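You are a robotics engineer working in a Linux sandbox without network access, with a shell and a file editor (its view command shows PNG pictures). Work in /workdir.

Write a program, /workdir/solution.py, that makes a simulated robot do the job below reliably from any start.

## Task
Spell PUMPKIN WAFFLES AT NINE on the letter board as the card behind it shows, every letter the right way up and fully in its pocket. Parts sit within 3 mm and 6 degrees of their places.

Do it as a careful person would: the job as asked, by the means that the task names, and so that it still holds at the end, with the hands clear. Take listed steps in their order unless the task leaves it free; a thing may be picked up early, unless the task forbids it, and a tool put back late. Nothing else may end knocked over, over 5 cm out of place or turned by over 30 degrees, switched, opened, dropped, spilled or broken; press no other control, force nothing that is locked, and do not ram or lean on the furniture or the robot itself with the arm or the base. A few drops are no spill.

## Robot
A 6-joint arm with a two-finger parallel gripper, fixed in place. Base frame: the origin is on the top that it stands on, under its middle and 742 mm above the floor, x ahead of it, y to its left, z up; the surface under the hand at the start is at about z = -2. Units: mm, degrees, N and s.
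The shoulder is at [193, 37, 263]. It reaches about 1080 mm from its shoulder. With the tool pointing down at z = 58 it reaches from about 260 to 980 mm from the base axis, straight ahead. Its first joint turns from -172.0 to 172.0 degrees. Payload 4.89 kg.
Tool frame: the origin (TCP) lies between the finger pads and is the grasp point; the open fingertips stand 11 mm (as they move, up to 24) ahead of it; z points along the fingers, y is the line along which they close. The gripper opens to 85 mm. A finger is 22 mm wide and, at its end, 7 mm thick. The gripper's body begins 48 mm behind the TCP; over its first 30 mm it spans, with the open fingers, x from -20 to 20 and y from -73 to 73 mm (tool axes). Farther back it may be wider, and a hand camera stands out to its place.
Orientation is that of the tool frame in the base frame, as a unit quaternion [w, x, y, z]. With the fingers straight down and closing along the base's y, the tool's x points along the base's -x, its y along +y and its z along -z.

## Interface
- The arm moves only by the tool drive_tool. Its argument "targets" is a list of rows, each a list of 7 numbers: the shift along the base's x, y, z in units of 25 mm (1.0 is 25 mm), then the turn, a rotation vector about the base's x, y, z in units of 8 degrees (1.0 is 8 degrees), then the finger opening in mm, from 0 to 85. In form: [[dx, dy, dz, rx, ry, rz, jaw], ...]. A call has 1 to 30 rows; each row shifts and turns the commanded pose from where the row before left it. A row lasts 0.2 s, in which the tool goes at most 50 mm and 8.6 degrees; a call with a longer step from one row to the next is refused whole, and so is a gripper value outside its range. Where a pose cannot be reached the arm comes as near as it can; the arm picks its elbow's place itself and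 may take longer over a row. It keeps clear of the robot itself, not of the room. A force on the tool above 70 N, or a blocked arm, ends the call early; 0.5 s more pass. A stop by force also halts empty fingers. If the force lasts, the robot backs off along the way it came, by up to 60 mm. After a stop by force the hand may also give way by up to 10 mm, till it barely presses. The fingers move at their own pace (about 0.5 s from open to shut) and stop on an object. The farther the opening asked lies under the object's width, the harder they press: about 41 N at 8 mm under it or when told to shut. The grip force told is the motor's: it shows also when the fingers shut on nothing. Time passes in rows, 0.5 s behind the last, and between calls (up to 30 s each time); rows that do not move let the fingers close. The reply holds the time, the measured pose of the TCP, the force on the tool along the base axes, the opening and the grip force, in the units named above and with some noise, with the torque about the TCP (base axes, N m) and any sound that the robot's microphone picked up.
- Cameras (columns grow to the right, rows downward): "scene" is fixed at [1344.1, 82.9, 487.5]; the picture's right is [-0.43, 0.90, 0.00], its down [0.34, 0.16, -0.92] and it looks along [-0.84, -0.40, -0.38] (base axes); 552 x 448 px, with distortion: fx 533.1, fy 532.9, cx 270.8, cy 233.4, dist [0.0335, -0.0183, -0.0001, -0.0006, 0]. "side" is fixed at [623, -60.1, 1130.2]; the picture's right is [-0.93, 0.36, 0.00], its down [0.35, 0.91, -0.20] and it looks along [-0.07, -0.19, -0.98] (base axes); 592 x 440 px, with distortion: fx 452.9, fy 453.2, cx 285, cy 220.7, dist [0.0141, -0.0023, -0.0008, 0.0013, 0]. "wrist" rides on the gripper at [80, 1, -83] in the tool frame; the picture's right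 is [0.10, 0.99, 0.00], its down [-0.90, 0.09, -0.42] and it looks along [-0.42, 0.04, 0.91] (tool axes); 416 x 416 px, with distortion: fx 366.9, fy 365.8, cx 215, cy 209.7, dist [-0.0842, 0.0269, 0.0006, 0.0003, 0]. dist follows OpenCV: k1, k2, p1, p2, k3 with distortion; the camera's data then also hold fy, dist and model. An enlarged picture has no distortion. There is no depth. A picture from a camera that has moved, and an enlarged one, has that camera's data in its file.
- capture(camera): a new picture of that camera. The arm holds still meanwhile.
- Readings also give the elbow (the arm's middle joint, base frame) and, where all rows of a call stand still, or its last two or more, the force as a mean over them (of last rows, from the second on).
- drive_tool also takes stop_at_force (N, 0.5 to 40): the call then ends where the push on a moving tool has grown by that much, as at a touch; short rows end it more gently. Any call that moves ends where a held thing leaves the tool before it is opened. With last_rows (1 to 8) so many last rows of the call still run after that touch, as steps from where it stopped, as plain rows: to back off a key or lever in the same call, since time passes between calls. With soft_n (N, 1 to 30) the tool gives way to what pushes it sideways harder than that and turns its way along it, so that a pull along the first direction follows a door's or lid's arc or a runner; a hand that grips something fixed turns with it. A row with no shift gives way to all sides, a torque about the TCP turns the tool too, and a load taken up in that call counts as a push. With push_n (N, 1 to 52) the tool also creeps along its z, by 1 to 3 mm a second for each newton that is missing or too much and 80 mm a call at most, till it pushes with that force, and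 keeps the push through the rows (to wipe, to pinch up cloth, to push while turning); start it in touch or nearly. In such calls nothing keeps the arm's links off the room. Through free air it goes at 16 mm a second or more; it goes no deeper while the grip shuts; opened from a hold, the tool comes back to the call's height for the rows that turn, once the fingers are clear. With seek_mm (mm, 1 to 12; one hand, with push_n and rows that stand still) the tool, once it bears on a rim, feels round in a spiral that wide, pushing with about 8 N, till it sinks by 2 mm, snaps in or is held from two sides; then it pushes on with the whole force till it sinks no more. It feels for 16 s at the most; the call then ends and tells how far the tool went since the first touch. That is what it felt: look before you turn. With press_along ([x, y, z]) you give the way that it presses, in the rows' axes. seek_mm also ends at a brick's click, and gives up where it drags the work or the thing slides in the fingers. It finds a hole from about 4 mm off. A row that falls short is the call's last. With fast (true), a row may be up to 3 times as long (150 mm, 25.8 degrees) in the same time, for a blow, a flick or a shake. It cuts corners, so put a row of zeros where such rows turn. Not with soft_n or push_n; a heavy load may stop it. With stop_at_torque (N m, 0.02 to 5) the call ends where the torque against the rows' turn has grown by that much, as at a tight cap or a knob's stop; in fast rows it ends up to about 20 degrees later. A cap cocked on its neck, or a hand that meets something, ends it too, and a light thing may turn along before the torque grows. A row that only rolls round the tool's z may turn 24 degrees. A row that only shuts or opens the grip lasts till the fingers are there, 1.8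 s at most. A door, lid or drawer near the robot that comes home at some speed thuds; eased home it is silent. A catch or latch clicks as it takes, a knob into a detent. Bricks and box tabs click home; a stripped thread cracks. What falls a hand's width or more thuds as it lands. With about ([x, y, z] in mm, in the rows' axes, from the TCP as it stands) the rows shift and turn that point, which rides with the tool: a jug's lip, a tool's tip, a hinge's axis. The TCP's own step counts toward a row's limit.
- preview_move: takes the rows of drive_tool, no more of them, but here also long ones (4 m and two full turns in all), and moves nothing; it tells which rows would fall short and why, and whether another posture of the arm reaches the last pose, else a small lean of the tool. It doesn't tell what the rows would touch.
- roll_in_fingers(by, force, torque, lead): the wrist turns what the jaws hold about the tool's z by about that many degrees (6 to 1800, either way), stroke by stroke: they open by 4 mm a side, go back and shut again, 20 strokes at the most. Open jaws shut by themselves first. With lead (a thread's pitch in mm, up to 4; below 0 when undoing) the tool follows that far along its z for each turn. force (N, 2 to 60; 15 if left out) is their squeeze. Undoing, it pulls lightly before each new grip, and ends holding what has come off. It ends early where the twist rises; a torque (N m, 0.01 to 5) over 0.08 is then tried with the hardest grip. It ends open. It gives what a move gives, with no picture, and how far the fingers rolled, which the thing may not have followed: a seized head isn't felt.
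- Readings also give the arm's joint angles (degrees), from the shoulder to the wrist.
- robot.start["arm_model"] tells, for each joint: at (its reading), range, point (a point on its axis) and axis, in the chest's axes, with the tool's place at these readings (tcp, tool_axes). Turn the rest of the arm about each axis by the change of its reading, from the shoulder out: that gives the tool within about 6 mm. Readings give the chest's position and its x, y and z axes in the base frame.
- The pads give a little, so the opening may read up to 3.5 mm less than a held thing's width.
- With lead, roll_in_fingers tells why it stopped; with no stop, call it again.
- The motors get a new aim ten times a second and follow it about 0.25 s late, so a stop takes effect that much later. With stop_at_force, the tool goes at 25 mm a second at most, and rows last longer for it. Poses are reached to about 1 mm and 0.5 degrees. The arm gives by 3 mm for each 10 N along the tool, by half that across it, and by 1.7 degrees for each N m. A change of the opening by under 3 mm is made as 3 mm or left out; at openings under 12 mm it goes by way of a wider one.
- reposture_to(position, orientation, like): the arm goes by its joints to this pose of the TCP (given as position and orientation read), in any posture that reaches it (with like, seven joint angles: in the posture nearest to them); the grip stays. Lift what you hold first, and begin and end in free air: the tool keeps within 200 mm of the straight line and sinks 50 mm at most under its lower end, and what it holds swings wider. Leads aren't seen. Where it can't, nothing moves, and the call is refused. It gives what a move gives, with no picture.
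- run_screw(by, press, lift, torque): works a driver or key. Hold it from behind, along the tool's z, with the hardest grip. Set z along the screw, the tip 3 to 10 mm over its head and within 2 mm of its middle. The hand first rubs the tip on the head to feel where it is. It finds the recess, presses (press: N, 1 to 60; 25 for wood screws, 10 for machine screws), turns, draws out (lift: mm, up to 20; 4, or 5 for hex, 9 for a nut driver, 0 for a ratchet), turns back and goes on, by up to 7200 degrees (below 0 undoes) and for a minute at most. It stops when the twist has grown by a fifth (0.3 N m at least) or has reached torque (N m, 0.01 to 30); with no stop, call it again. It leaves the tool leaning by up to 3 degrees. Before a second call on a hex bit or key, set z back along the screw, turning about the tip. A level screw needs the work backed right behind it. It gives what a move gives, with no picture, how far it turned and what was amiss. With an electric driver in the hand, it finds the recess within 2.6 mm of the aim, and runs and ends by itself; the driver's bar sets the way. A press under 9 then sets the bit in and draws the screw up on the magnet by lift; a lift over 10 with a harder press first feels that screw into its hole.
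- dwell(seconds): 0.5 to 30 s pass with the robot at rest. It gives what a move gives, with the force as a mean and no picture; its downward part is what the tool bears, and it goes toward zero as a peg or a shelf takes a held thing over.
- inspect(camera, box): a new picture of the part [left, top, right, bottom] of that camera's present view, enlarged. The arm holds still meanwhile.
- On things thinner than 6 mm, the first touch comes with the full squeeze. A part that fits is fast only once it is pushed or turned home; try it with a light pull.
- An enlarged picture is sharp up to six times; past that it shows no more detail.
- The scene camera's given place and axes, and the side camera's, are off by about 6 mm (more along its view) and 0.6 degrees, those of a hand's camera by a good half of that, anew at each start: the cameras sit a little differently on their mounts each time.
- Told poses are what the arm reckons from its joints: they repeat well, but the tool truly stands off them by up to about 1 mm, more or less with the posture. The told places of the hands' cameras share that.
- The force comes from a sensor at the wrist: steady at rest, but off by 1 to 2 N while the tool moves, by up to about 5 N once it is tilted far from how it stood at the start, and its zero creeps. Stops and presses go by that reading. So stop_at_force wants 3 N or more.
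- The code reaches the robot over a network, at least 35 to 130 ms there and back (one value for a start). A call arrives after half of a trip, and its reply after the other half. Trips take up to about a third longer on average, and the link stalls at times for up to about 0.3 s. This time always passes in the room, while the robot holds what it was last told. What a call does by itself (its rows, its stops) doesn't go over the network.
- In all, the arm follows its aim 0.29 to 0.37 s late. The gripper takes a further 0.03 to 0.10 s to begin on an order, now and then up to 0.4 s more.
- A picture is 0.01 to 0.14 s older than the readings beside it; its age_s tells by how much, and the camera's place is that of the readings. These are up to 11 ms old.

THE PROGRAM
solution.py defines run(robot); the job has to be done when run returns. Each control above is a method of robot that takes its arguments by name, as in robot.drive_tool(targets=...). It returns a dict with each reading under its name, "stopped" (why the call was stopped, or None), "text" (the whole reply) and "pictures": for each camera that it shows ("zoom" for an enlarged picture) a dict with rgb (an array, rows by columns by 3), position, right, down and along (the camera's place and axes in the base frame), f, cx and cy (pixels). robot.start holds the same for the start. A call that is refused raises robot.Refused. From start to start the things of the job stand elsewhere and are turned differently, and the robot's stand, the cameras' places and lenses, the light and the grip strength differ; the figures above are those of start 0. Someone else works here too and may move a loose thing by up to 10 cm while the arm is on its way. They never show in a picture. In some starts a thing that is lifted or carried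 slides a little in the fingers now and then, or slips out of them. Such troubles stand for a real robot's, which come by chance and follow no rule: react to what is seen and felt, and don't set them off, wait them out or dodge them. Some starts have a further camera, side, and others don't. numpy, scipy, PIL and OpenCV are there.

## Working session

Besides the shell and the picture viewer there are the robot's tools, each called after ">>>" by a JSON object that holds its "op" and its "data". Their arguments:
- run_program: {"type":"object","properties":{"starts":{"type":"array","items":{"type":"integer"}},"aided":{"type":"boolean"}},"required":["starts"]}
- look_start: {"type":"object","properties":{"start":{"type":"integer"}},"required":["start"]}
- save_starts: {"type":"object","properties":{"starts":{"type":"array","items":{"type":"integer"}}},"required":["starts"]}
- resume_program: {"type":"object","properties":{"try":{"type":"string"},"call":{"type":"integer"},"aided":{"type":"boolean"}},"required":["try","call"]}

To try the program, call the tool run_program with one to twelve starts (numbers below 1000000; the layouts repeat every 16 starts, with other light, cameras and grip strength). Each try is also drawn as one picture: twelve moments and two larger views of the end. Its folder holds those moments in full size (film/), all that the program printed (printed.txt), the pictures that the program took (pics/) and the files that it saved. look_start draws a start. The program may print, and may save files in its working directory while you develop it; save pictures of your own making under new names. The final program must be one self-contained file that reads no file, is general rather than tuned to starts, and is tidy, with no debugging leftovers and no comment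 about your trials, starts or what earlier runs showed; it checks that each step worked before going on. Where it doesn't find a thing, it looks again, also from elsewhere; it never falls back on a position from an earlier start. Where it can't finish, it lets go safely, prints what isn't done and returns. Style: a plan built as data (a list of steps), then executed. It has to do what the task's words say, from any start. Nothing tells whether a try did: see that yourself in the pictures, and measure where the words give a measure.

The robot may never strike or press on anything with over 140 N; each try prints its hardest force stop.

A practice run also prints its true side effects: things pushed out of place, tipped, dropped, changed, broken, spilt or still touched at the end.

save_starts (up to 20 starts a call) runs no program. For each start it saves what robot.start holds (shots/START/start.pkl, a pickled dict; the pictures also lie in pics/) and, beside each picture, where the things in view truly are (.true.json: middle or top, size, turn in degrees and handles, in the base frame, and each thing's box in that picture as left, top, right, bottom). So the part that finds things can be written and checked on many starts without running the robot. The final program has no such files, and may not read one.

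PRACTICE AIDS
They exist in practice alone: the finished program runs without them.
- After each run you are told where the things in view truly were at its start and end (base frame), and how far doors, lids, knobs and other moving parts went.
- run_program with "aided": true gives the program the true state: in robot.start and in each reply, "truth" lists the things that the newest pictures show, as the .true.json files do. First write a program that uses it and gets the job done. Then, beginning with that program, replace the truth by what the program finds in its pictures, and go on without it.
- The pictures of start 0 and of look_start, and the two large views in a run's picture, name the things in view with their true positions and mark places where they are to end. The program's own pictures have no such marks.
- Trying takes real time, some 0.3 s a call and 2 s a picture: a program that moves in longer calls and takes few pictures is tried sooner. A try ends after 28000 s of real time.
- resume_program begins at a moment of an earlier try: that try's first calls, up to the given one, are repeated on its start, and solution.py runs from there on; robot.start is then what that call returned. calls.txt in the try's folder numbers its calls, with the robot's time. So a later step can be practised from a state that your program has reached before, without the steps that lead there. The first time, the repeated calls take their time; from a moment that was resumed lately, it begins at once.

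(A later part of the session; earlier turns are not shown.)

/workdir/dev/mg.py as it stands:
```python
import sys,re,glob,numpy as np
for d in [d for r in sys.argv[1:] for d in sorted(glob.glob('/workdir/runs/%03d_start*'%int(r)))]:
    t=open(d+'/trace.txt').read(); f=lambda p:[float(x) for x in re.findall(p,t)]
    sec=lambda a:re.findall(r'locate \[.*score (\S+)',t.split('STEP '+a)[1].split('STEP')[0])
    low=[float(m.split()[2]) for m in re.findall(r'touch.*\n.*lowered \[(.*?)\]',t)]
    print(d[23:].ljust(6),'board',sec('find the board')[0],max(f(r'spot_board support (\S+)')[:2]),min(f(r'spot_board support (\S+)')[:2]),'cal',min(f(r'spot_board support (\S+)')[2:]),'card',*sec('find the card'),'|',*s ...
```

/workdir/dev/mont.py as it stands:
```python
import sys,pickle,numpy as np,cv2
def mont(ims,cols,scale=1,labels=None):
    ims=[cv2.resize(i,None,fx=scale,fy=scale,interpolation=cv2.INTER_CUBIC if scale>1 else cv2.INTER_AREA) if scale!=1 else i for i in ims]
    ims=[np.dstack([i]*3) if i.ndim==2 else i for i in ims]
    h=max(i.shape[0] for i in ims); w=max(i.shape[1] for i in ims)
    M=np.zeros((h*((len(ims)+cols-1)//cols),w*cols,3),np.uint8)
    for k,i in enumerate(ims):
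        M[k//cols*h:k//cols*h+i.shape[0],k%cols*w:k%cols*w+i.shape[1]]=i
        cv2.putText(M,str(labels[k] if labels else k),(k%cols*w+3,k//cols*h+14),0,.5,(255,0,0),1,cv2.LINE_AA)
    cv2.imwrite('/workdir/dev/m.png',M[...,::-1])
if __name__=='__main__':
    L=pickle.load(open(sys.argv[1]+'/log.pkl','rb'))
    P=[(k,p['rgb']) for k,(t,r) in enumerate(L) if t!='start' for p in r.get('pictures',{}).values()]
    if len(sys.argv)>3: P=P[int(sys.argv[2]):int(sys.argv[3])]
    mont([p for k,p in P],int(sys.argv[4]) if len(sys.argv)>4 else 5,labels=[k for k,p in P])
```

>>> {"op": "run_program", "data": {"starts": [364,465,482,499,516,533,550,567,584,601,618,635]}}

```text
start 364: the program ran to its end; ended at 664 s after 385 calls; force stops 0; side effects: none; picture: runs/024_start364/film.png
truly, at the start (base frame, mm): letter p tile middle [496.0, 112.0, 3.0], turned -66.0 degrees; letter u tile middle [775.0, -225.0, 3.0], turned -59.0 degrees; letter m tile middle [719.0, -418.0, 3.0], turned 166.0 degrees; letter p tile middle [385.0, -325.0, 3.0], turned -131.0 degrees; letter k tile middle [443.0, 175.0, 3.0], turned -146.0 degrees; letter i tile middle [397.0, 82.0, 3.0], turned 83.0 degrees; letter n tile middle [755.0, -685.0, 3.0], turned 151.0 degrees; letter w tile middle [626.0, -454.0, 3.0], turned -42.0 degrees; letter a tile middle [370.0, 170.0, 3.0], turned -79.0 degrees; letter f tile middle [438.0, -499.0, 3.0], turned -176.0 degrees; letter f tile middle [338.0, 46.0, 3.0], turned -57.0 degrees; letter l tile middle [358.0, -147.0, 3.0], turned -112.0 degrees; letter e tile middle [862.0, -425.0, 3.0], turned 34.0 degrees; letter s tile middle [926.0, -433.0, 3.0], turned 27.0 degrees; letter a tile middle [334.0, -262.0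, 3.0], turned 28.0 degrees; letter t tile middle [291.0, 102.0, 3.0], turned 148.0 degrees
truly, at the end (base frame, mm): letter p tile middle [598.0, -129.0, 61.0], turned -82.0 degrees; letter u tile middle [603.0, -167.0, 61.0], turned -82.0 degrees; letter m tile middle [608.0, -204.0, 61.0], turned -82.0 degrees; letter p tile middle [613.0, -242.0, 60.0], turned -82.0 degrees; letter k tile middle [618.0, -280.0, 61.0], turned -82.0 degrees; letter i tile middle [624.0, -317.0, 61.0], turned -82.0 degrees; letter n tile middle [493.0, -334.0, 33.0], turned -82.0 degrees; letter w tile middle [532.0, -137.0, 47.0], turned -82.0 degrees; letter a tile middle [468.0, -147.0, 33.0], turned -82.0 degrees; letter f tile middle [543.0, -213.0, 47.0], turned -82.0 degrees; letter f tile middle [548.0, -250.0, 47.0], turned -82.0 degrees; letter l tile middle [553.0, -288.0, 47.0], turned -82.0 degrees; letter e tile middle [498.0, -372.0, 33.0], turned -82.0 degrees; letter s tile middle [563.0, -364.0, 47.0], turned -82.0 degrees; letter a tile middle [538.0, -175.0, 47.0], turned -82.0 degrees; letter t tile middle [473.0, -184.0, 33.0], turned -82.0 degrees
Done.

start 465: the program ran to its end; ended at 874 s after 500 calls; force stops 0; side effects: none; picture: runs/024_start465/film.png
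truly, at the start (base frame, mm): letter p tile middle [784.0, -220.0, 2.0], turned -138.0 degrees; letter u tile middle [276.0, -63.0, 2.0], turned 24.0 degrees; letter m tile middle [870.0, -143.0, 2.0], turned -105.0 degrees; letter p tile middle [730.0, -522.0, 2.0], turned -81.0 degrees; letter k tile middle [786.0, -309.0, 2.0], turned -2.0 degrees; letter i tile middle [414.0, 182.0, 2.0], turned 41.0 degrees; letter n tile middle [566.0, 115.0, 2.0], turned -40.0 degrees; letter w tile middle [605.0, -429.0, 2.0], turned -164.0 degrees; letter a tile middle [493.0, -354.0, 2.0], turned 26.0 degrees; letter f tile middle [381.0, 66.0, 2.0], turned -60.0 degrees; letter f tile middle [950.0, -174.0, 2.0], turned 174.0 degrees; letter l tile middle [365.0, 301.0, 2.0], turned -20.0 degrees; letter e tile middle [850.0, -259.0, 2.0], turned -131.0 degrees; letter s tile middle [318.0, 227.0, 2.0], turned -35.0 degrees; letter a tile middle [336.0, 135.0, 2.0], turned -120.0 degrees; letter t tile middle [620.0, -508.0, 2.0], turned 51.0 degrees
truly, at the end (base frame, mm): letter p tile middle [521.0, 19.0, 60.0], turned -47.0 degrees; letter u tile middle [548.0, -9.0, 60.0], turned -46.0 degrees; letter m tile middle [574.0, -36.0, 60.0], turned -47.0 degrees; letter p tile middle [600.0, -64.0, 60.0], turned -47.0 degrees; letter k tile middle [625.0, -91.0, 60.0], turned -47.0 degrees; letter i tile middle [531.0, -181.0, 32.0], turned -47.0 degrees; letter n tile middle [556.0, -209.0, 32.0], turned -47.0 degrees; letter w tile middle [474.0, -26.0, 46.0], turned -47.0 degrees; letter a tile middle [500.0, -53.0, 46.0], turned -47.0 degrees; letter f tile middle [526.0, -81.0, 46.0], turned -47.0 degrees; letter f tile middle [552.0, -109.0, 46.0], turned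 -47.0 degrees; letter l tile middle [578.0, -137.0, 46.0], turned -47.0 degrees; letter e tile middle [604.0, -164.0, 46.0], turned -47.0 degrees; letter s tile middle [630.0, -191.0, 46.0], turned -47.0 degrees; letter a tile middle [426.0, -71.0, 32.0], turned -47.0 degrees; letter t tile middle [452.0, -99.0, 32.0], turned -47.0 degrees
Setback in 'put P in row 1, pocket 4': the P slipped out of the fingers
Setback in 'put E in row 2, pocket 6': the E slipped out of the fingers
Done.

start 482: the program ran to its end; ended at 685 s after 392 calls; force stops 0; side effects: none; picture: runs/024_start482/film.png
truly, at the start (base frame, mm): letter p tile middle [700.0, -399.0, 4.0], turned 10.0 degrees; letter u tile middle [529.0, 220.0, 4.0], turned 116.0 degrees; letter m tile middle [1003.0, -178.0, 4.0], turned -19.0 degrees; letter p tile middle [725.0, -220.0, 4.0], turned 79.0 degrees; letter k tile middle [350.0, 93.0, 4.0], turned 32.0 degrees; letter i tile middle [470.0, 212.0, 4.0], turned 14.0 degrees; letter n tile middle [223.0, 102.0, 4.0], turned -132.0 degrees; letter w tile middle [467.0, 131.0, 4.0], turned -112.0 degrees; letter a tile middle [348.0, -34.0, 4.0], turned -136.0 degrees; letter f tile middle [921.0, -245.0, 4.0], turned -77.0 degrees; letter f tile middle [643.0, -291.0, 4.0], turned -36.0 degrees; letter l tile middle [789.0, -234.0, 4.0], turned 39.0 degrees; letter e tile middle [939.0, -390.0, 4.0], turned 154.0 degrees; letter s tile middle [345.0, 168.0, 4.0], turned 27.0 degrees; letter a tile middle [546.0, 143.0, 4.0], turned -113.0 degrees; letter t tile middle [245.0, 284.0, 4.0], turned 51.0 degrees
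truly, at the end (base frame, mm): letter p tile middle [498.0, 16.0, 62.0], turned -40.0 degrees; letter u tile middle [527.0, -9.0, 62.0], turned -39.0 degrees; letter m tile middle [557.0, -32.0, 62.0], turned -40.0 degrees; letter p tile middle [586.0, -57.0, 62.0], turned -40.0 degrees; letter k tile middle [615.0, -81.0, 62.0], turned -40.0 degrees; letter i tile middle [531.0, -182.0, 34.0], turned -40.0 degrees; letter n tile middle [560.0, -206.0, 34.0], turned -39.0 degrees; letter w tile middle [455.0, -35.0, 48.0], turned -40.0 degrees; letter a tile middle [485.0, -59.0, 48.0], turned -40.0 degrees; letter f tile middle [543.0, -108.0, 48.0], turned -40.0 degrees; letter f tile middle [514.0, -83.0, 48.0], turned -40.0 degrees; letter l tile middle [572.0, -132.0, 48.0], turned -40.0 degrees; letter e tile middle [589.0, -231.0, 34.0], turned -40.0 degrees; letter s tile middle [631.0, -180.0, 48.0], turned -39.0 degrees; letter a tile middle [414.0, -85.0, 34.0], turned -40.0 degrees; letter t tile middle [443.0, -109.0, 34.0], turned -40.0 degrees
Done.

start 499: the program ran to its end; ended at 690 s after 379 calls; force stops 0; side effects: none; picture: runs/024_start499/film.png
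truly, at the start (base frame, mm): letter p tile middle [101.0, -441.0, 1.0], turned 104.0 degrees; letter u tile middle [393.0, -293.0, 1.0], turned -67.0 degrees; letter m tile middle [209.0, -241.0, 1.0], turned 15.0 degrees; letter p tile middle [940.0, -286.0, 1.0], turned 94.0 degrees; letter k tile middle [723.0, -52.0, 1.0], turned 153.0 degrees; letter i tile middle [343.0, -543.0, 1.0], turned -135.0 degrees; letter n tile middle [379.0, 20.0, 1.0], turned 122.0 degrees; letter w tile middle [637.0, -90.0, 1.0], turned -109.0 degrees; letter a tile middle [537.0, -77.0, 1.0], turned 37.0 degrees; letter f tile middle [182.0, -389.0, 1.0], turned -65.0 degrees; letter f tile middle [1069.0, -265.0, 1.0], turned 22.0 degrees; letter l tile middle [841.0, -502.0, 1.0], turned 35.0 degrees; letter e tile middle [611.0, -486.0, 1.0], turned -92.0 degrees; letter s tile middle [733.0, -423.0, 1.0], turned -111.0 degrees; letter a tile middle [347.0, -81.0, 1.0], turned 37.0 degrees; letter t tile middle [529.0, -458.0, 1.0], turned 3.0 degrees
truly, at the end (base frame, mm): letter p tile middle [717.0, -329.0, 59.0], turned -173.0 degrees; letter u tile middle [679.0, -333.0, 59.0], turned -174.0 degrees; letter m tile middle [642.0, -337.0, 59.0], turned -173.0 degrees; letter p tile middle [604.0, -342.0, 59.0], turned -173.0 degrees; letter k tile middle [565.0, -346.0, 59.0], turned -173.0 degrees; letter i tile middle [527.0, -350.0, 59.0], turned -173.0 degrees; letter n tile middle [588.0, -211.0, 31.0], turned -173.0 degrees; letter w tile middle [709.0, -264.0, 45.0], turned -173.0 degrees; letter a tile middle [672.0, -268.0, 45.0], turned -173.0 degrees; letter f tile middle [633.0, -272.0, 45.0], turned -173.0 degrees; letter f tile middle [596.0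, -277.0, 45.0], turned -173.0 degrees; letter l tile middle [558.0, -281.0, 45.0], turned -173.0 degrees; letter e tile middle [475.0, -224.0, 31.0], turned -173.0 degrees; letter s tile middle [482.0, -290.0, 45.0], turned -173.0 degrees; letter a tile middle [702.0, -198.0, 31.0], turned -173.0 degrees; letter t tile middle [664.0, -203.0, 31.0], turned -173.0 degrees
Done.

start 516: the program ran to its end; ended at 768 s after 431 calls; force stops 0; side effects: none; picture: runs/024_start516/film.png
truly, at the start (base frame, mm): letter p tile middle [508.0, -45.0, 2.0], turned 84.0 degrees; letter u tile middle [626.0, -646.0, 2.0], turned -69.0 degrees; letter m tile middle [540.0, -674.0, 2.0], turned 71.0 degrees; letter p tile middle [458.0, -784.0, 2.0], turned 96.0 degrees; letter k tile middle [409.0, -134.0, 2.0], turned -17.0 degrees; letter i tile middle [389.0, 14.0, 2.0], turned 160.0 degrees; letter n tile middle [291.0, -647.0, 2.0], turned 33.0 degrees; letter w tile middle [487.0, -615.0, 2.0], turned -48.0 degrees; letter a tile middle [225.0, -834.0, 2.0], turned 80.0 degrees; letter f tile middle [460.0, -946.0, 2.0], turned 121.0 degrees; letter f tile middle [214.0, -197.0, 2.0], turned -109.0 degrees; letter l tile middle [166.0, -634.0, 2.0], turned 164.0 degrees; letter e tile middle [586.0, -476.0, 2.0], turned -27.0 degrees; letter s tile middle [171.0, -305.0, 2.0], turned -74.0 degrees; letter a tile middle [502.0, -168.0, 2.0], turned 147.0 degrees; letter t tile middle [290.0, -837.0, 2.0], turned 101.0 degrees
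truly, at the end (base frame, mm): letter p tile middle [435.0, -300.0, 59.0], turned -77.0 degrees; letter u tile middle [444.0, -338.0, 59.0], turned -77.0 degrees; letter m tile middle [452.0, -375.0, 59.0], turned -77.0 degrees; letter p tile middle [461.0, -412.0, 59.0], turned -77.0 degrees; letter k tile middle [470.0, -448.0, 59.0], turned -77.0 degrees; letter i tile middle [479.0, -486.0, 59.0], turned -77.0 degrees; letter n tile middle [334.0, -442.0, 32.0], turned -77.0 degrees; letter w tile middle [371.0, -316.0, 45.0], turned -77.0 degrees; letter a tile middle [380.0, -352.0, 45.0], turned -77.0 degrees; letter f tile middle [389.0, -390.0, 45.0], turned -77.0 degrees; letter f tile middle [397.0, -427.0, 45.0], turned -77.0 degrees; letter l tile middle [406.0, -463.0, 45.0], turned -77.0 degrees; letter e tile middle [415.0, -501.0, 45.0], turned -77.0 degrees; letter s tile middle [424.0, -538.0, 45.0], turned -77.0 degrees; letter a tile middle [307.0, -331.0, 32.0], turned -77.0 degrees; letter t tile middle [316.0, -368.0, 32.0], turned -77.0 degrees
Setback in 'put P in row 1, pocket 1': the fingers did not get hold of its tile
Done.

start 533: the program ran to its end; ended at 662 s after 380 calls; force stops 0; side effects: none; picture: runs/024_start533/film.png
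truly, at the start (base frame, mm): letter p tile middle [262.0, 269.0, 2.0], turned -16.0 degrees; letter u tile middle [780.0, -262.0, 2.0], turned -110.0 degrees; letter m tile middle [755.0, -185.0, 2.0], turned -121.0 degrees; letter p tile middle [581.0, -355.0, 2.0], turned -82.0 degrees; letter k tile middle [376.0, 104.0, 2.0], turned 107.0 degrees; letter i tile middle [971.0, -142.0, 2.0], turned 35.0 degrees; letter n tile middle [338.0, 35.0, 2.0], turned 92.0 degrees; letter w tile middle [631.0, 11.0, 2.0], turned -100.0 degrees; letter a tile middle [486.0, -292.0, 2.0], turned -41.0 degrees; letter f tile middle [509.0, 244.0, 2.0], turned -136.0 degrees; letter f tile middle [180.0, -112.0, 2.0], turned 136.0 degrees; letter l tile middle [877.0, -197.0, 2.0], turned 23.0 degrees; letter e tile middle [783.0, -108.0, 2.0], turned 24.0 degrees; letter s tile middle [413.0, -345.0, 2.0], turned -103.0 degrees; letter a tile middle [717.0, -47.0, 2.0], turned -91.0 degrees; letter t tile middle [406.0, -237.0, 2.0], turned 56.0 degrees
truly, at the end (base frame, mm): letter p tile middle [478.0, -4.0, 60.0], turned -38.0 degrees; letter u tile middle [507.0, -27.0, 60.0], turned -38.0 degrees; letter m tile middle [537.0, -50.0, 60.0], turned -38.0 degrees; letter p tile middle [567.0, -73.0, 60.0], turned -38.0 degrees; letter k tile middle [597.0, -97.0, 60.0], turned -38.0 degrees; letter i tile middle [517.0, -200.0, 32.0], turned -38.0 degrees; letter n tile middle [487.0, -177.0, 32.0], turned -38.0 degrees; letter w tile middle [437.0, -56.0, 46.0], turned -38.0 degrees; letter a tile middle [397.0, -108.0, 32.0], turned -38.0 degrees; letter f tile middle [497.0, -102.0, 46.0], turned -38.0 degrees; letter f tile middle [527.0, -125.0, 46.0],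 turned -38.0 degrees; letter l tile middle [558.0, -149.0, 46.0], turned -38.0 degrees; letter e tile middle [588.0, -172.0, 46.0], turned -38.0 degrees; letter s tile middle [618.0, -195.0, 46.0], turned -38.0 degrees; letter a tile middle [467.0, -79.0, 46.0], turned -38.0 degrees; letter t tile middle [428.0, -131.0, 32.0], turned -38.0 degrees
Setback in 'put N in row 1, pocket 7': the fingers did not get hold of its tile
Done.

start 550: the program ran to its end; ended at 609 s after 352 calls; force stops 0; side effects: none; picture: runs/024_start550/film.png
truly, at the start (base frame, mm): letter p tile middle [504.0, 170.0, 1.0], turned 52.0 degrees; letter u tile middle [510.0, -353.0, 1.0], turned 62.0 degrees; letter m tile middle [1017.0, -307.0, 1.0], turned -165.0 degrees; letter p tile middle [465.0, 329.0, 1.0], turned 89.0 degrees; letter k tile middle [697.0, -570.0, 1.0], turned 19.0 degrees; letter i tile middle [864.0, -416.0, 1.0], turned -148.0 degrees; letter n tile middle [712.0, -488.0, 1.0], turned -138.0 degrees; letter w tile middle [444.0, 98.0, 1.0], turned -9.0 degrees; letter a tile middle [919.0, -78.0, 1.0], turned 37.0 degrees; letter f tile middle [613.0, -334.0, 1.0], turned -17.0 degrees; letter f tile middle [503.0, 46.0, 1.0], turned 161.0 degrees; letter l tile middle [568.0, 219.0, 1.0], turned 78.0 degrees; letter e tile middle [422.0, -298.0, 1.0], turned 103.0 degrees; letter s tile middle [437.0, 196.0, 1.0], turned 62.0 degrees; letter a tile middle [662.0, 108.0, 1.0], turned -110.0 degrees; letter t tile middle [701.0, -340.0, 1.0], turned -174.0 degrees
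truly, at the end (base frame, mm): letter p tile middle [618.0, -61.0, 59.0], turned 8.0 degrees; letter u tile middle [543.0, -73.0, 59.0], turned 8.0 degrees; letter m tile middle [581.0, -67.0, 59.0], turned 8.0 degrees; letter p tile middle [506.0, -78.0, 59.0], turned 8.0 degrees; letter k tile middle [656.0, -56.0, 59.0], turned 8.0 degrees; letter i tile middle [694.0, -51.0, 59.0], turned 8.0 degrees; letter n tile middle [638.0, -192.0, 31.0], turned 8.0 degrees; letter w tile middle [515.0, -143.0, 45.0], turned 8.0 degrees; letter a tile middle [553.0, -137.0, 45.0], turned 8.0 degrees; letter f tile middle [590.0, -132.0, 45.0], turned 9.0 degrees; letter f tile middle [628.0, -126.0, 45.0], turned 8.0 degrees; letter l tile middle [666.0, -121.0, 45.0], turned 8.0 degrees; letter e tile middle [703.0, -116.0, 45.0], turned 8.0 degrees; letter s tile middle [741.0, -110.0, 45.0], turned 9.0 degrees; letter a tile middle [525.0, -208.0, 31.0], turned 8.0 degrees; letter t tile middle [563.0, -202.0, 31.0], turned 8.0 degrees
Done.

start 567: the program ran to its end; ended at 889 s after 509 calls; force stops 0; side effects: none; picture: runs/024_start567/film.png
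truly, at the start (base frame, mm): letter p tile middle [942.0, -185.0, 5.0], turned -31.0 degrees; letter u tile middle [367.0, -56.0, 5.0], turned 60.0 degrees; letter m tile middle [525.0, 47.0, 5.0], turned -150.0 degrees; letter p tile middle [696.0, -634.0, 5.0], turned 0.0 degrees; letter k tile middle [1005.0, -289.0, 5.0], turned 113.0 degrees; letter i tile middle [306.0, -151.0, 5.0], turned 115.0 degrees; letter n tile middle [313.0, 155.0, 5.0], turned -42.0 degrees; letter w tile middle [437.0, -534.0, 5.0], turned 27.0 degrees; letter a tile middle [901.0, -413.0, 5.0], turned 91.0 degrees; letter f tile middle [462.0, -413.0, 5.0], turned -125.0 degrees; letter f tile middle [746.0, -403.0, 5.0], turned 145.0 degrees; letter l tile middle [283.0, 230.0, 5.0], turned -129.0 degrees; letter e tile middle [605.0, -433.0, 5.0], turned -10.0 degrees; letter s tile middle [772.0, -545.0, 5.0], turned 9.0 degrees; letter a tile middle [383.0, 88.0, 5.0], turned -25.0 degrees; letter t tile middle [647.0, -527.0, 5.0], turned -22.0 degrees
truly, at the end (base frame, mm): letter p tile middle [596.0, -150.0, 62.0], turned -41.0 degrees; letter u tile middle [539.0, -99.0, 62.0], turned -41.0 degrees; letter m tile middle [568.0, -124.0, 62.0], turned -41.0 degrees; letter p tile middle [511.0, -74.0, 62.0], turned -42.0 degrees; letter k tile middle [625.0, -175.0, 62.0], turned -41.0 degrees; letter i tile middle [538.0, -273.0, 35.0], turned -41.0 degrees; letter n tile middle [682.0, -225.0, 62.0], turned -41.0 degrees; letter w tile middle [467.0, -123.0, 48.0], turned -41.0 degrees; letter a tile middle [424.0, -172.0, 35.0], turned -41.0 degrees; letter f tile middle [525.0, -174.0, 48.0], turned -41.0 degrees; letter f tile middle [553.0, -199.0, 48.0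], turned -41.0 degrees; letter l tile middle [581.0, -224.0, 48.0], turned -41.0 degrees; letter e tile middle [610.0, -249.0, 48.0], turned -41.0 degrees; letter s tile middle [638.0, -274.0, 48.0], turned -41.0 degrees; letter a tile middle [496.0, -149.0, 48.0], turned -41.0 degrees; letter t tile middle [453.0, -198.0, 35.0], turned -41.0 degrees
Setback in 'put M in row 1, pocket 3': the fingers did not get hold of its tile
Setback in 'put A in row 2, pocket 2': the A slipped out of the fingers
Setback in 'put L in row 2, pocket 5': the L slipped out of the fingers
Done.

start 584: the program ran to its end; ended at 616 s after 355 calls; force stops 0; side effects: none; picture: runs/024_start584/film.png
truly, at the start (base frame, mm): letter p tile middle [392.0, 221.0, 4.0], turned 101.0 degrees; letter u tile middle [332.0, -327.0, 4.0], turned 83.0 degrees; letter m tile middle [300.0, 163.0, 4.0], turned -126.0 degrees; letter p tile middle [653.0, -454.0, 4.0], turned 37.0 degrees; letter k tile middle [667.0, -514.0, 4.0], turned 100.0 degrees; letter i tile middle [869.0, -546.0, 4.0], turned 60.0 degrees; letter n tile middle [409.0, 49.0, 4.0], turned 148.0 degrees; letter w tile middle [592.0, -10.0, 4.0], turned -118.0 degrees; letter a tile middle [844.0, -359.0, 4.0], turned 174.0 degrees; letter f tile middle [758.0, -651.0, 4.0], turned 152.0 degrees; letter f tile middle [771.0, -338.0, 4.0], turned 174.0 degrees; letter l tile middle [444.0, -349.0, 4.0], turned -94.0 degrees; letter e tile middle [341.0, -183.0, 4.0], turned -156.0 degrees; letter s tile middle [908.0, -302.0, 4.0], turned -119.0 degrees; letter a tile middle [299.0, -104.0, 4.0], turned -50.0 degrees; letter t tile middle [524.0, 46.0, 4.0], turned -44.0 degrees
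truly, at the end (base frame, mm): letter p tile middle [605.0, -154.0, 62.0], turned -30.0 degrees; letter u tile middle [539.0, -116.0, 62.0], turned -30.0 degrees; letter m tile middle [572.0, -135.0, 62.0], turned -30.0 degrees; letter p tile middle [507.0, -97.0, 62.0], turned -30.0 degrees; letter k tile middle [638.0, -173.0, 62.0], turned -30.0 degrees; letter i tile middle [573.0, -287.0, 34.0], turned -30.0 degrees; letter n tile middle [540.0, -268.0, 34.0], turned -30.0 degrees; letter w tile middle [474.0, -154.0, 48.0], turned -30.0 degrees; letter a tile middle [507.0, -173.0, 48.0], turned -30.0 degrees; letter f tile middle [572.0, -211.0, 48.0], turned -30.0 degrees; letter f tile middle [540.0, -192.0, 48.0], turned -30.0 degrees; letter l tile middle [605.0, -230.0, 48.0], turned -30.0 degrees; letter e tile middle [638.0, -249.0, 48.0], turned -30.0 degrees; letter s tile middle [670.0, -268.0, 48.0], turned -30.0 degrees; letter a tile middle [441.0, -210.0, 34.0], turned -30.0 degrees; letter t tile middle [474.0, -229.0, 34.0], turned -30.0 degrees
Done.

start 601: the program ran to its end; ended at 879 s after 441 calls; force stops 0; side effects: none; picture: runs/024_start601/film.png
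truly, at the start (base frame, mm): letter p tile middle [393.0, 172.0, 0.0], turned -34.0 degrees; letter u tile middle [787.0, -467.0, 0.0], turned -170.0 degrees; letter m tile middle [822.0, -323.0, 0.0], turned -86.0 degrees; letter p tile middle [185.0, 67.0, 0.0], turned -66.0 degrees; letter k tile middle [340.0, -338.0, 0.0], turned -33.0 degrees; letter i tile middle [463.0, -621.0, 0.0], turned 7.0 degrees; letter n tile middle [542.0, -568.0, 0.0], turned -59.0 degrees; letter w tile middle [684.0, -625.0, 0.0], turned 21.0 degrees; letter a tile middle [775.0, -372.0, 0.0], turned 138.0 degrees; letter f tile middle [263.0, -273.0, 0.0], turned -153.0 degrees; letter f tile middle [689.0, -393.0, 0.0], turned -168.0 degrees; letter l tile middle [402.0, -44.0, 0.0], turned 20.0 degrees; letter e tile middle [892.0, -587.0, 0.0], turned -178.0 degrees; letter s tile middle [557.0, -87.0, 0.0], turned 113.0 degrees; letter a tile middle [911.0, -424.0, 0.0], turned 38.0 degrees; letter t tile middle [698.0, -240.0, 0.0], turned -142.0 degrees
truly, at the end (base frame, mm): letter p tile middle [483.0, -143.0, 57.0], turned -47.0 degrees; letter u tile middle [509.0, -170.0, 57.0], turned -47.0 degrees; letter m tile middle [535.0, -198.0, 57.0], turned -47.0 degrees; letter p tile middle [561.0, -226.0, 57.0], turned -47.0 degrees; letter k tile middle [587.0, -254.0, 57.0], turned -47.0 degrees; letter i tile middle [613.0, -281.0, 57.0], turned -47.0 degrees; letter n tile middle [639.0, -309.0, 57.0], turned -47.0 degrees; letter w tile middle [436.0, -187.0, 43.0], turned -47.0 degrees; letter a tile middle [388.0, -232.0, 30.0], turned -47.0 degrees; letter f tile middle [487.0, -243.0, 43.0], turned -47.0 degrees; letter f tile middle [513.0, -270.0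, 43.0], turned -47.0 degrees; letter l tile middle [539.0, -298.0, 43.0], turned -47.0 degrees; letter e tile middle [543.0, -399.0, 30.0], turned -47.0 degrees; letter s tile middle [591.0, -354.0, 43.0], turned -47.0 degrees; letter a tile middle [462.0, -215.0, 43.0], turned -47.0 degrees; letter t tile middle [413.0, -260.0, 30.0], turned -47.0 degrees
Done.

start 618: the program ran to its end; ended at 644 s after 377 calls; force stops 0; side effects: none; picture: runs/024_start618/film.png
truly, at the start (base frame, mm): letter p tile middle [213.0, 219.0, 5.0], turned -49.0 degrees; letter u tile middle [475.0, -427.0, 5.0], turned 27.0 degrees; letter m tile middle [827.0, -272.0, 5.0], turned 146.0 degrees; letter p tile middle [523.0, 276.0, 5.0], turned -76.0 degrees; letter k tile middle [827.0, -508.0, 5.0], turned 142.0 degrees; letter i tile middle [409.0, 183.0, 5.0], turned 162.0 degrees; letter n tile middle [800.0, -175.0, 5.0], turned -42.0 degrees; letter w tile middle [714.0, -42.0, 5.0], turned 68.0 degrees; letter a tile middle [819.0, -414.0, 5.0], turned 97.0 degrees; letter f tile middle [896.0, -48.0, 5.0], turned -131.0 degrees; letter f tile middle [640.0, -216.0, 5.0], turned 110.0 degrees; letter l tile middle [551.0, -372.0, 5.0], turned -144.0 degrees; letter e tile middle [628.0, -485.0, 5.0], turned -23.0 degrees; letter s tile middle [732.0, -194.0, 5.0], turned 134.0 degrees; letter a tile middle [329.0, 188.0, 5.0], turned 131.0 degrees; letter t tile middle [298.0, -194.0, 5.0], turned 103.0 degrees
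truly, at the end (base frame, mm): letter p tile middle [561.0, -11.0, 63.0], turned -47.0 degrees; letter u tile middle [509.0, 44.0, 63.0], turned -47.0 degrees; letter m tile middle [535.0, 17.0, 63.0], turned -47.0 degrees; letter p tile middle [483.0, 72.0, 63.0], turned -47.0 degrees; letter k tile middle [587.0, -39.0, 63.0], turned -47.0 degrees; letter i tile middle [613.0, -66.0, 63.0], turned -47.0 degrees; letter n tile middle [638.0, -94.0, 63.0], turned -47.0 degrees; letter w tile middle [435.0, 27.0, 49.0], turned -47.0 degrees; letter a tile middle [387.0, -17.0, 35.0], turned -47.0 degrees; letter f tile middle [513.0, -56.0, 49.0], turned -47.0 degrees; letter f tile middle [487.0, -28.0, 49.0], turned -47.0 degrees; letter l tile middle [539.0, -84.0, 49.0], turned -47.0 degrees; letter e tile middle [565.0, -111.0, 49.0], turned -47.0 degrees; letter s tile middle [591.0, -139.0, 49.0], turned -47.0 degrees; letter a tile middle [461.0, 0.0, 49.0], turned -47.0 degrees; letter t tile middle [413.0, -45.0, 35.0], turned -47.0 degrees
Done.

start 635: the program ran to its end; ended at 688 s after 401 calls; force stops 0; side effects: none; picture: runs/024_start635/film.png
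truly, at the start (base frame, mm): letter p tile middle [366.0, 171.0, 6.0], turned 115.0 degrees; letter u tile middle [557.0, 30.0, 6.0], turned 143.0 degrees; letter m tile middle [853.0, -477.0, 6.0], turned -173.0 degrees; letter p tile middle [331.0, -57.0, 6.0], turned -147.0 degrees; letter k tile middle [874.0, -365.0, 6.0], turned -61.0 degrees; letter i tile middle [514.0, -468.0, 6.0], turned -129.0 degrees; letter n tile middle [684.0, -443.0, 6.0], turned 58.0 degrees; letter w tile middle [919.0, -237.0, 6.0], turned -43.0 degrees; letter a tile middle [705.0, -545.0, 6.0], turned 70.0 degrees; letter f tile middle [797.0, -606.0, 6.0], turned -168.0 degrees; letter f tile middle [488.0, 126.0, 6.0], turned -33.0 degrees; letter l tile middle [976.0, -375.0, 6.0], turned -88.0 degrees; letter e tile middle [281.0, -302.0, 6.0], turned 96.0 degrees; letter s tile middle [914.0, -132.0, 6.0], turned -90.0 degrees; letter a tile middle [749.0, -137.0, 6.0], turned -24.0 degrees; letter t tile middle [733.0, -378.0, 6.0], turned -169.0 degrees
truly, at the end (base frame, mm): letter p tile middle [623.0, -176.0, 63.0], turned -56.0 degrees; letter u tile middle [580.0, -113.0, 63.0], turned -56.0 degrees; letter m tile middle [602.0, -144.0, 63.0], turned -56.0 degrees; letter p tile middle [560.0, -82.0, 63.0], turned -56.0 degrees; letter k tile middle [644.0, -208.0, 63.0], turned -56.0 degrees; letter i tile middle [666.0, -239.0, 63.0], turned -56.0 degrees; letter n tile middle [687.0, -271.0, 63.0], turned -56.0 degrees; letter w tile middle [505.0, -118.0, 49.0], turned -56.0 degrees; letter a tile middle [450.0, -154.0, 36.0], turned -56.0 degrees; letter f tile middle [569.0, -213.0, 49.0], turned -56.0 degrees; letter f tile middle [547.0, -181.0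, 49.0], turned -56.0 degrees; letter l tile middle [590.0, -244.0, 49.0], turned -56.0 degrees; letter e tile middle [578.0, -343.0, 36.0], turned -56.0 degrees; letter s tile middle [633.0, -308.0, 49.0], turned -56.0 degrees; letter a tile middle [526.0, -149.0, 49.0], turned -56.0 degrees; letter t tile middle [472.0, -186.0, 36.0], turned -56.0 degrees
Setback in 'put P in row 1, pocket 1': the fingers did not get hold of its tile
Done.
```

```bash
cd /workdir && python3 dev/mg.py 24 | cut -c1-260; python3 dev/sm.py 24_601 | cut -c1-200 | head -50
```

```text
364    board 0.93 1.0 0.23 cal 0.93 card 0.93 | 0.94 wall 0.141 err [0.25] held 0.93 0 track 0.64 seat 0.99 0 rim 10 sd -1 ex 1 refind 0
465    board 0.94 1.0 0.44 cal 0.95 card 0.93 | 0.93 wall 0.165 err [0.21] held 0.93 4 track 0.87 seat 1.0 0 rim 6 sd 4 ex 6 refind 0
482    board 0.92 1.0 0.27 cal 0.95 card 0.89 | 0.93 wall 0.154 err [0.25] held 0.9 0 track 0.8 seat 1.0 0 rim 0 sd 3 ex 0 refind 0
499    board 0.93 1.0 0.33 cal 0.95 card 0.91 | 0.92 wall 0.081 err [0.14] held 0.92 0 track 0.85 seat 0.99 0 rim 0 sd 2 ex 0 refind 0
516    board 0.93 1.0 0.27 cal 0.99 card 0.91 | 0.92 wall 0.113 err [0.13] held 0.9 0 track 0.86 seat 1.0 0 rim 0 sd 4 ex 3 refind 0
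533    board 0.90 1.0 0.18 cal 0.95 card 0.87 | 0.88 wall 0.079 err [0.21] held 0.85 0 track 0.8 seat 0.97 0 rim 2 sd 0 ex 0 refind 0
550    board 0.92 0.99 0.44 cal 0.96 card 0.94 | 0.94 wall 0.147 err [0.16] held 0.91 0 track 0.75 seat 1.0 0 rim 0 sd 0 ex 0 refind 0
567    board 0.96 1.0 0.34 cal 0.95 card 0.87 | 0.89 wall 0.161 err [0.12] held 0.91 0 track 0.79 seat 1.0 0 rim 0 sd 8 ex 4 refind 0
584    board 0.87 1.0 0.29 cal 0.97 card 0.94 | 0.96 wall 0.166 err [0.18] held 0.87 0 track 0.83 seat 0.99 0 rim 0 sd 0 ex 0 refind 0
601    board 0.93 1.0 0.25 cal 0.99 card 0.95 | 0.95 wall 0.159 err [0.18] held 0.93 0 track 0.83 seat 1.0 0 rim 0 sd 2 ex 3 refind 0
618    board 0.95 0.98 0.26 cal 0.94 card 0.87 | 0.89 wall 0.132 err [0.24] held 0.9 0 track 0.74 seat 0.95 0 rim 7 sd 0 ex 0 refind 0
635    board 0.92 0.99 0.28 cal 0.93 card 0.89 | 0.89 wall 0.11 err [0.24] held 0.82 0 track 0.63 seat 0.96 0 rim 2 sd 2 ex 0 refind 0
## 024_start601 ['[26] calibrate n 8 level -9.11 tilt [12.03 -0.03  0.  ] mount [-1.84  2.09 -1.28 -0.15  0.33  0.05] err 0.18'] ['card at [-112.     9.5] score 0.159', 'card at [-114.    9.] score 0.
  contacts 3 rim 0 seated z 0.05+-0.31 slid med [ 0.23 -0.11 -0.48] big [array([-0.25, -0.58, -0.74,  0.01, -2.95,  0.08])]
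  seated 40 mean [ 0.06 -0.31 -0.74 -0.25  0.21 -0.01] max [0.53 0.99 1.99 1.26 0.97 0.4 ] set_down 4 notes 63 min track 0.83 cpu 377
   [57] examine [120.25 107.98   8.89] -> None
   [67] examine [123.53 157.96   8.89] -> E [126.95 118.48  22.3 ] up [ 0.16 -0.96 -0.21] heading 71 score 0.00
   [152] right_way_up flipped False
   [155] right_way_up flipped False
   [170] right_way_up flipped False
   [323] right_way_up flipped False
   [338] right_way_up flipped False
   [353] right_way_up flipped False
   [374] examine [126.95 118.48  22.3 ] -> None
```

View /workdir/runs/024_start465/film.png

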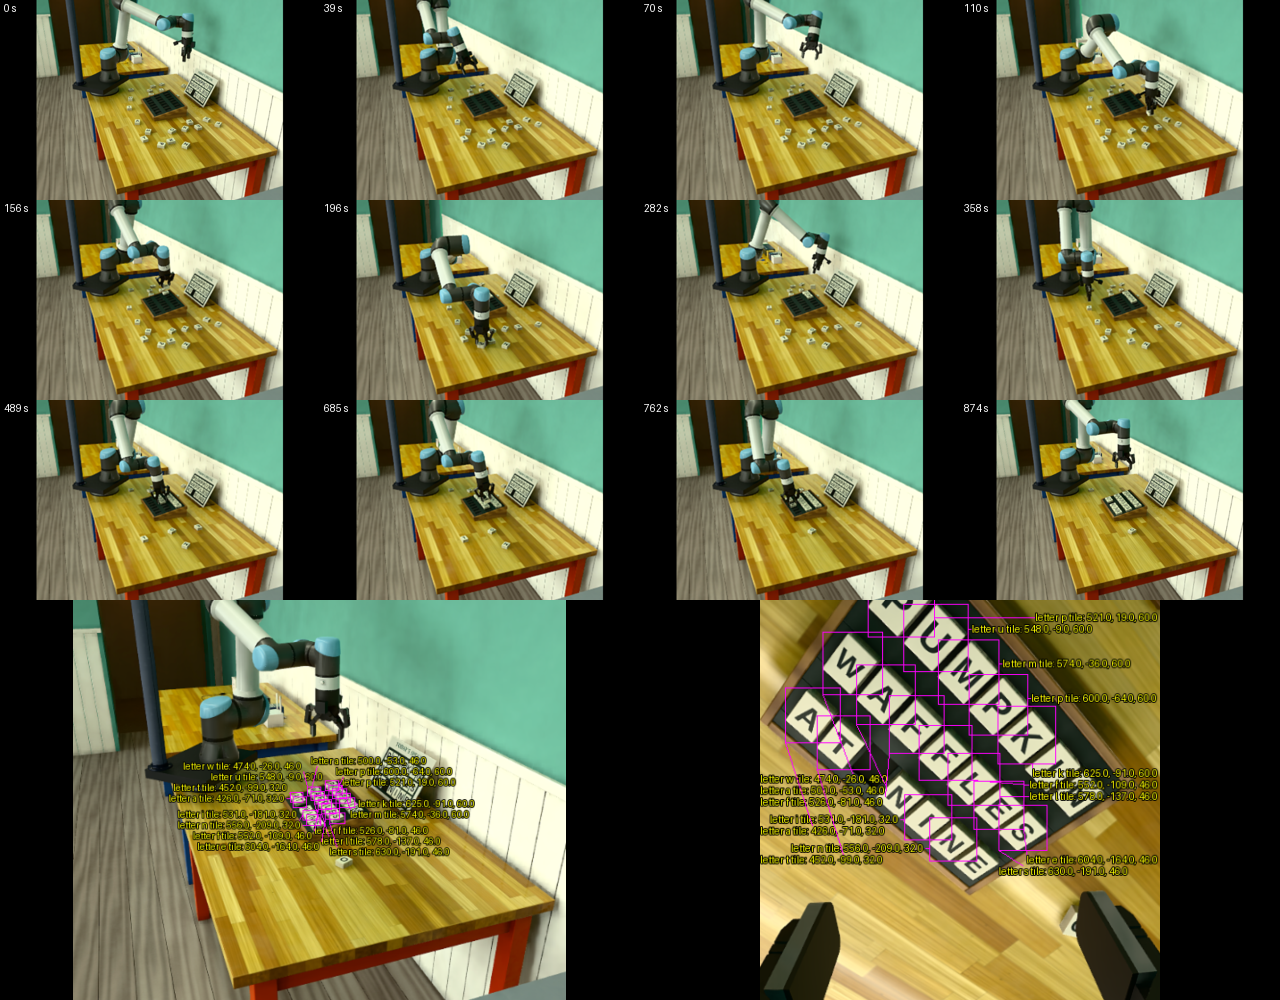

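```bash
cd /workdir && awk '/STEP find the tiles/,/STEP put U/' runs/024_start601/trace.txt | cut -c1-170; grep "STEP" runs/024_start601/trace.txt | awk '{printf "%s:%s ", $1,$NF}'; echo; awk '/STEP put E in row 3/,/STEP check/' runs/024_start601/trace.txt | cut -c1-170
```

```text
[33] == STEP find the tiles cpu 20
[35] note AEFIKLST
[37] note AEFFIKLRST
[39] note AEFFIKLNNRST
[41] note AAEFFIKLMNNORSTUW
[43] note AAEFFIIKLMNNNORSTUW
[45] note AAEFFIIKLMNNNORSTUW
[47] note AAEFFIIKLMNNNORSTUW
[49] note AAEFFIIKLMNNNOPPRSTUW
[49] suspects [[120.0, 108.0, 9.0]]
[51] note AAEFFIIKLMNNNOPPRSTUW
[51] suspects []
[53] note AAEFFIIKLMNNNOPPRSTUW
[53] suspects [[152.0, 113.0, 9.0]]
[55] note AAEFFIIKLMNNNOPPRSTUW
[55] suspects [[215.0, 94.0, 9.0]]
[57] note AAEFFIIKLMNNNOPPRSTUW
[57] suspects [[136.0, 155.0, 9.0]]
[57] fit_block [103.11  85.38  16.97] up [-0.21  0.04  0.98] heading 174 fill 0.00
[57] examine [120.25 107.98   8.89] -> None
[59] note AAEFFIIKLMNNNOPPRSTUW
[59] suspects [[124.0, 158.0, 9.0]]
[61] note AAEFFIIKLMNNNOPPRSTUW
[61] suspects [[136.0, 179.0, 9.0]]
[63] note AAEFFIIKLMNNNOPPRSTUW
[63] suspects [[131.0, 100.0, 9.0]]
[65] note AAEFFIIKLMNNNOPPRSTUW
[65] suspects [[204.0, -19.0, 9.0], [181.0, 8.0, 9.0]]
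[67] note AAEFFIIKLMNNNOPPRSTUW
[67] suspects []
[67] fit_block [126.95 118.48  22.3 ] up [0.16 0.96 0.21] heading 71 fill 0.62
[67] examine [123.53 157.96   8.89] -> E [126.95 118.48  22.3 ] up [ 0.16 -0.96 -0.21] heading 71 score 0.00
[67] == STEP put P in row 1, pocket 1 cpu 31
[67] best_grasp P at [392.72 172.58  -0.11] -34 cost 2.8 jaw 56.0 tilt 0
[67] best_grasp P at [185.86  66.82  -0.12] -66 cost 16.8 jaw 48.0 tilt 40
[69] note AAEEFFIIKLMNNNOPPRSTUW
[69] best_grasp P at [392.84 171.31  -0.12] -34 cost 2.1 jaw 56.0 tilt 0
[69] best_grasp P at [185.86  66.82  -0.12] -66 cost 16.6 jaw 48.0 tilt 40
[73] take None
[75] measure_held True slid [ 0.21 -0.69 -0.2   0.05  0.58 -0.03] at [-0.24  0.01 22.02] score 0.97 sup 1.00
[75] track support 0.99 n 241 moved [0.55 0.01 0.   0.01]
[77]    lowered [-0.03  0.1   9.84]
[78]    reply: stopped in row 8: touch {} F [-0.1, 0.0, 0.5] w 40.0 t 152.3
[78]    lowered [0.32 0.43 0.46]
[80] insert True
[81] shows_seated True P 1.00 [ 0.12 -0.58 -0.45 -0.44  0.19 -0.03]
[81] == STEP put U in row 1, pocket 2 cpu 32
[1]:1 [4]:5 [6]:8 [10]:10 [26]:15 [29]:17 [33]:20 [67]:31 [81]:32 [95]:33 [109]:33 [135]:36 [149]:36 [167]:37 [182]:38 [196]:39 [210]:40 [224]:40 [238]:41 [252]:41 [266]:43 [292]:46 [306]:47 [320]:48 [335]:48 [350]:49 [366]:49 [436]:377 [440]:377 [440]:377 
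[366] == STEP put E in row 3, pocket 7 cpu 49
[366] best_grasp E at [126.95 118.48  22.3 ] 71 cost inf jaw 0
[368] note OR
[368] suspects [[136.0, 161.0, 9.0]]
[370] note OR
[370] suspects []
[372] note OR
[372] suspects []
[374] note OR
[374] suspects []
[374] fit_block [143.45 124.79  43.11] up [0.24 0.97 0.1 ] heading 42 fill -0.05
[374] examine [126.95 118.48  22.3 ] -> None
[376] note OR
[376] suspects []
[378] note OR
[378] suspects []
[381] note OR
[381] suspects []
[383] note OR
[383] suspects []
[385] note OR
[385] suspects []
[387] note OR
[387] suspects []
[389] note OR
[389] suspects []
[394] note OR
[394] suspects []
[398] note OR
[398] suspects []
[400] note OR
[400] suspects []
[402] note OR
[402] suspects []
[404] note OR
[404] suspects []
[406] note OR
[406] suspects []
[408] note OR
[408] suspects []
[410] note EOR
[410] best_grasp E at [ 892.66 -587.18   -0.11] -178 cost 17.0 jaw 56.0 tilt 40
[412] note EOR
[412] best_grasp E at [ 892.13 -587.14   -0.12] -178 cost 16.4 jaw 56.0 tilt 40
[416] take None
[416] insert False
[418] measure_held True slid [-0.25 -0.58 -0.74  0.01 -2.95  0.08] at [-7.28 -0.74 19.96] score 0.95 sup 0.97
[418] note OR
[420]    reply: stopped in row 10: touch {} F [0.7, -0.4, -0.3] w 40.0 t 845.1
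[422] set_down None
[422] best_grasp E at [ 531.96 -581.23   -0.11] 180 cost 2.2 jaw 56.0 tilt 0
[424] note EOR
[424] best_grasp E at [ 532.27 -582.     -0.12] -180 cost 2.1 jaw 56.0 tilt 0
[428] take None
[430] measure_held True slid [ 1.06 -0.11 -0.48 -0.08  0.76  0.12] at [-1.09 -0.17 22.79] score 0.98 sup 0.99
[430] track support 0.83 n 88 moved [ 0.31 -0.29  0.   -0.11]
[432]    lowered [ 0.19 -0.21  9.87]
[433]    lowered [ 0.68 -0.21  0.77]
[435] insert True
[436] shows_seated True E 1.00 [ 0.19 -0.84  0.05 -0.57  0.38 -0.18]
[436] == STEP check the board cpu 377
```

```bash
cd /workdir && ls runs/024_start601/pics | sed -n 20,40p | tr '\n' ' '; cat dev/rl.py | head -50
```

```text
015_wrist.png 017_wrist.json 017_wrist.png 020_wrist.json 020_wrist.png 022_wrist.json 022_wrist.png 025_wrist.json 025_wrist.png 027_wrist.json 027_wrist.png 030_wrist.json 030_wrist.png 032_wrist.json 032_wrist.png 036_wrist.json 036_wrist.png 039_wrist.json 039_wrist.png 041_wrist.json 041_wrist.png import sys,pickle,time,json,re; sys.path.insert(0,'/workdir/dev')
exec(''.join(open(f'/workdir/src/{p}.py').read()+'\n' for p in ('p1_head','p2_vision','p3_arm','p4_job')))
from mont import mont
np.set_printoptions(suppress=True,precision=2,linewidth=200)
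class Log:
    def __init__(s,run):
        import glob
        run=str(run); s.dir=glob.glob('/workdir/runs/%03d_start%s'%(int(run.split('_')[0]),run.split('_')[1] if '_' in run else '*'))[0]
        d=pickle.loads(b''.join(open(f,'rb').read() for f in sorted(glob.glob(s.dir+'/log*.p*')))); s.log,s.states,s.start=d['log'],d['states'],d['start']
        s.mount=s.states[-1][3]; s.trace=open(s.dir+'/trace.txt').read().splitlines()
    def tool(s,n):
        for name,r,kw in s.log[:n][::-1]+[(0,s.start,0)]:
            if 'orientation' in r: return frame(r['position'],Rotation.from_quat(np.roll(r['orientation'],-1)).as_matrix()),r['grip_width']
    def view(s,n):
        "the view taken by call number n (1-based, as in the trace)"
        t,w=s.tool(n); P=s.log[n-1][1]['pictures']
        return View(list(P.values())[0],s.mount,finger_boxes(t,w))
    def scene(s,n):
        st=[x for x in s.states if x[0]<=n][-1][2]; sc=Scene(); vars(sc).update(st)
        sc.loose=[Tile(**t) for t in st['loose']]; sc.filled={Slot(*x) for x in st['filled']}; return sc
    def pics(s,a,b): return [n for n in range(a,b+1) if n<=len(s.log) and s.log[n-1][1].get('pictures')]
def big(v,S=3): return cv2.resize(v.rgb.astype(np.uint8),None,fx=S,fy=S,interpolation=cv2.INTER_CUBIC)
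def dots(im,px,S=3,c=(255,0,0),r=1):
    for p in px: cv2.circle(im,tuple(((p+.5)*S*16-8).round().astype(int)),r*16,c,-1,cv2.LINE_AA,4)
def boxes(im,v,solids,S=3,c=(0,255,255)):
    for pose,half in solids:
        C=grid((-1,1),(-1,1),(-1,1)); P=((v.project(apply(pose,C*half))+.5)*S).clip(-9000,9000).round().astype(int)
        for i in range(8):
            for j in range(i):
                if np.abs(C[i]-C[j]).sum()==2: cv2.line(im,tuple(P[i]),tuple(P[j]),c,1,cv2.LINE_AA)
if __name__=='__main__':
    L=Log(sys.argv[1]); ns=L.pics(int(sys.argv[2]),int(sys.argv[3])); mont([list(L.log[n-1][1]['pictures'].values())[0]['rgb'] for n in ns],int(sys.argv[4]) if len(sys.argv)>4 else 5,float(sys.argv[5]) if len(sys.argv)>5 else 1,labels=ns)
def learn(L):
    n1=[x[0] for x in L.states if x[1].startswith('put P')][0]; sc=L.scene(n1); sc.loose=[]; sc.whites=[]
    for n in L.pics(27,n1): sc.note(L.view(n))
    return sc.whites
```

```bash
cd /workdir && cat dev/mont.py | head -20; python3 dev/rl.py 24_601 49 67 5 0.7; ls -t /tmp/*.png dev/*.png 2>/dev/null | head -2
```

```text
import sys,pickle,numpy as np,cv2
def mont(ims,cols,scale=1,labels=None):
    ims=[cv2.resize(i,None,fx=scale,fy=scale,interpolation=cv2.INTER_CUBIC if scale>1 else cv2.INTER_AREA) if scale!=1 else i for i in ims]
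    ims=[np.dstack([i]*3) if i.ndim==2 else i for i in ims]
    h=max(i.shape[0] for i in ims); w=max(i.shape[1] for i in ims)
    M=np.zeros((h*((len(ims)+cols-1)//cols),w*cols,3),np.uint8)
    for k,i in enumerate(ims):
        M[k//cols*h:k//cols*h+i.shape[0],k%cols*w:k%cols*w+i.shape[1]]=i
        cv2.putText(M,str(labels[k] if labels else k),(k%cols*w+3,k//cols*h+14),0,.5,(255,0,0),1,cv2.LINE_AA)
    cv2.imwrite('/workdir/dev/m.png',M[...,::-1])
if __name__=='__main__':
    L=pickle.load(open(sys.argv[1]+'/log.pkl','rb'))
    P=[(k,p['rgb']) for k,(t,r) in enumerate(L) if t!='start' for p in r.get('pictures',{}).values()]
    if len(sys.argv)>3: P=P[int(sys.argv[2]):int(sys.argv[3])]
    mont([p for k,p in P],int(sys.argv[4]) if len(sys.argv)>4 else 5,labels=[k for k,p in P])
dev/m.png
dev/m_wrist1.png
```

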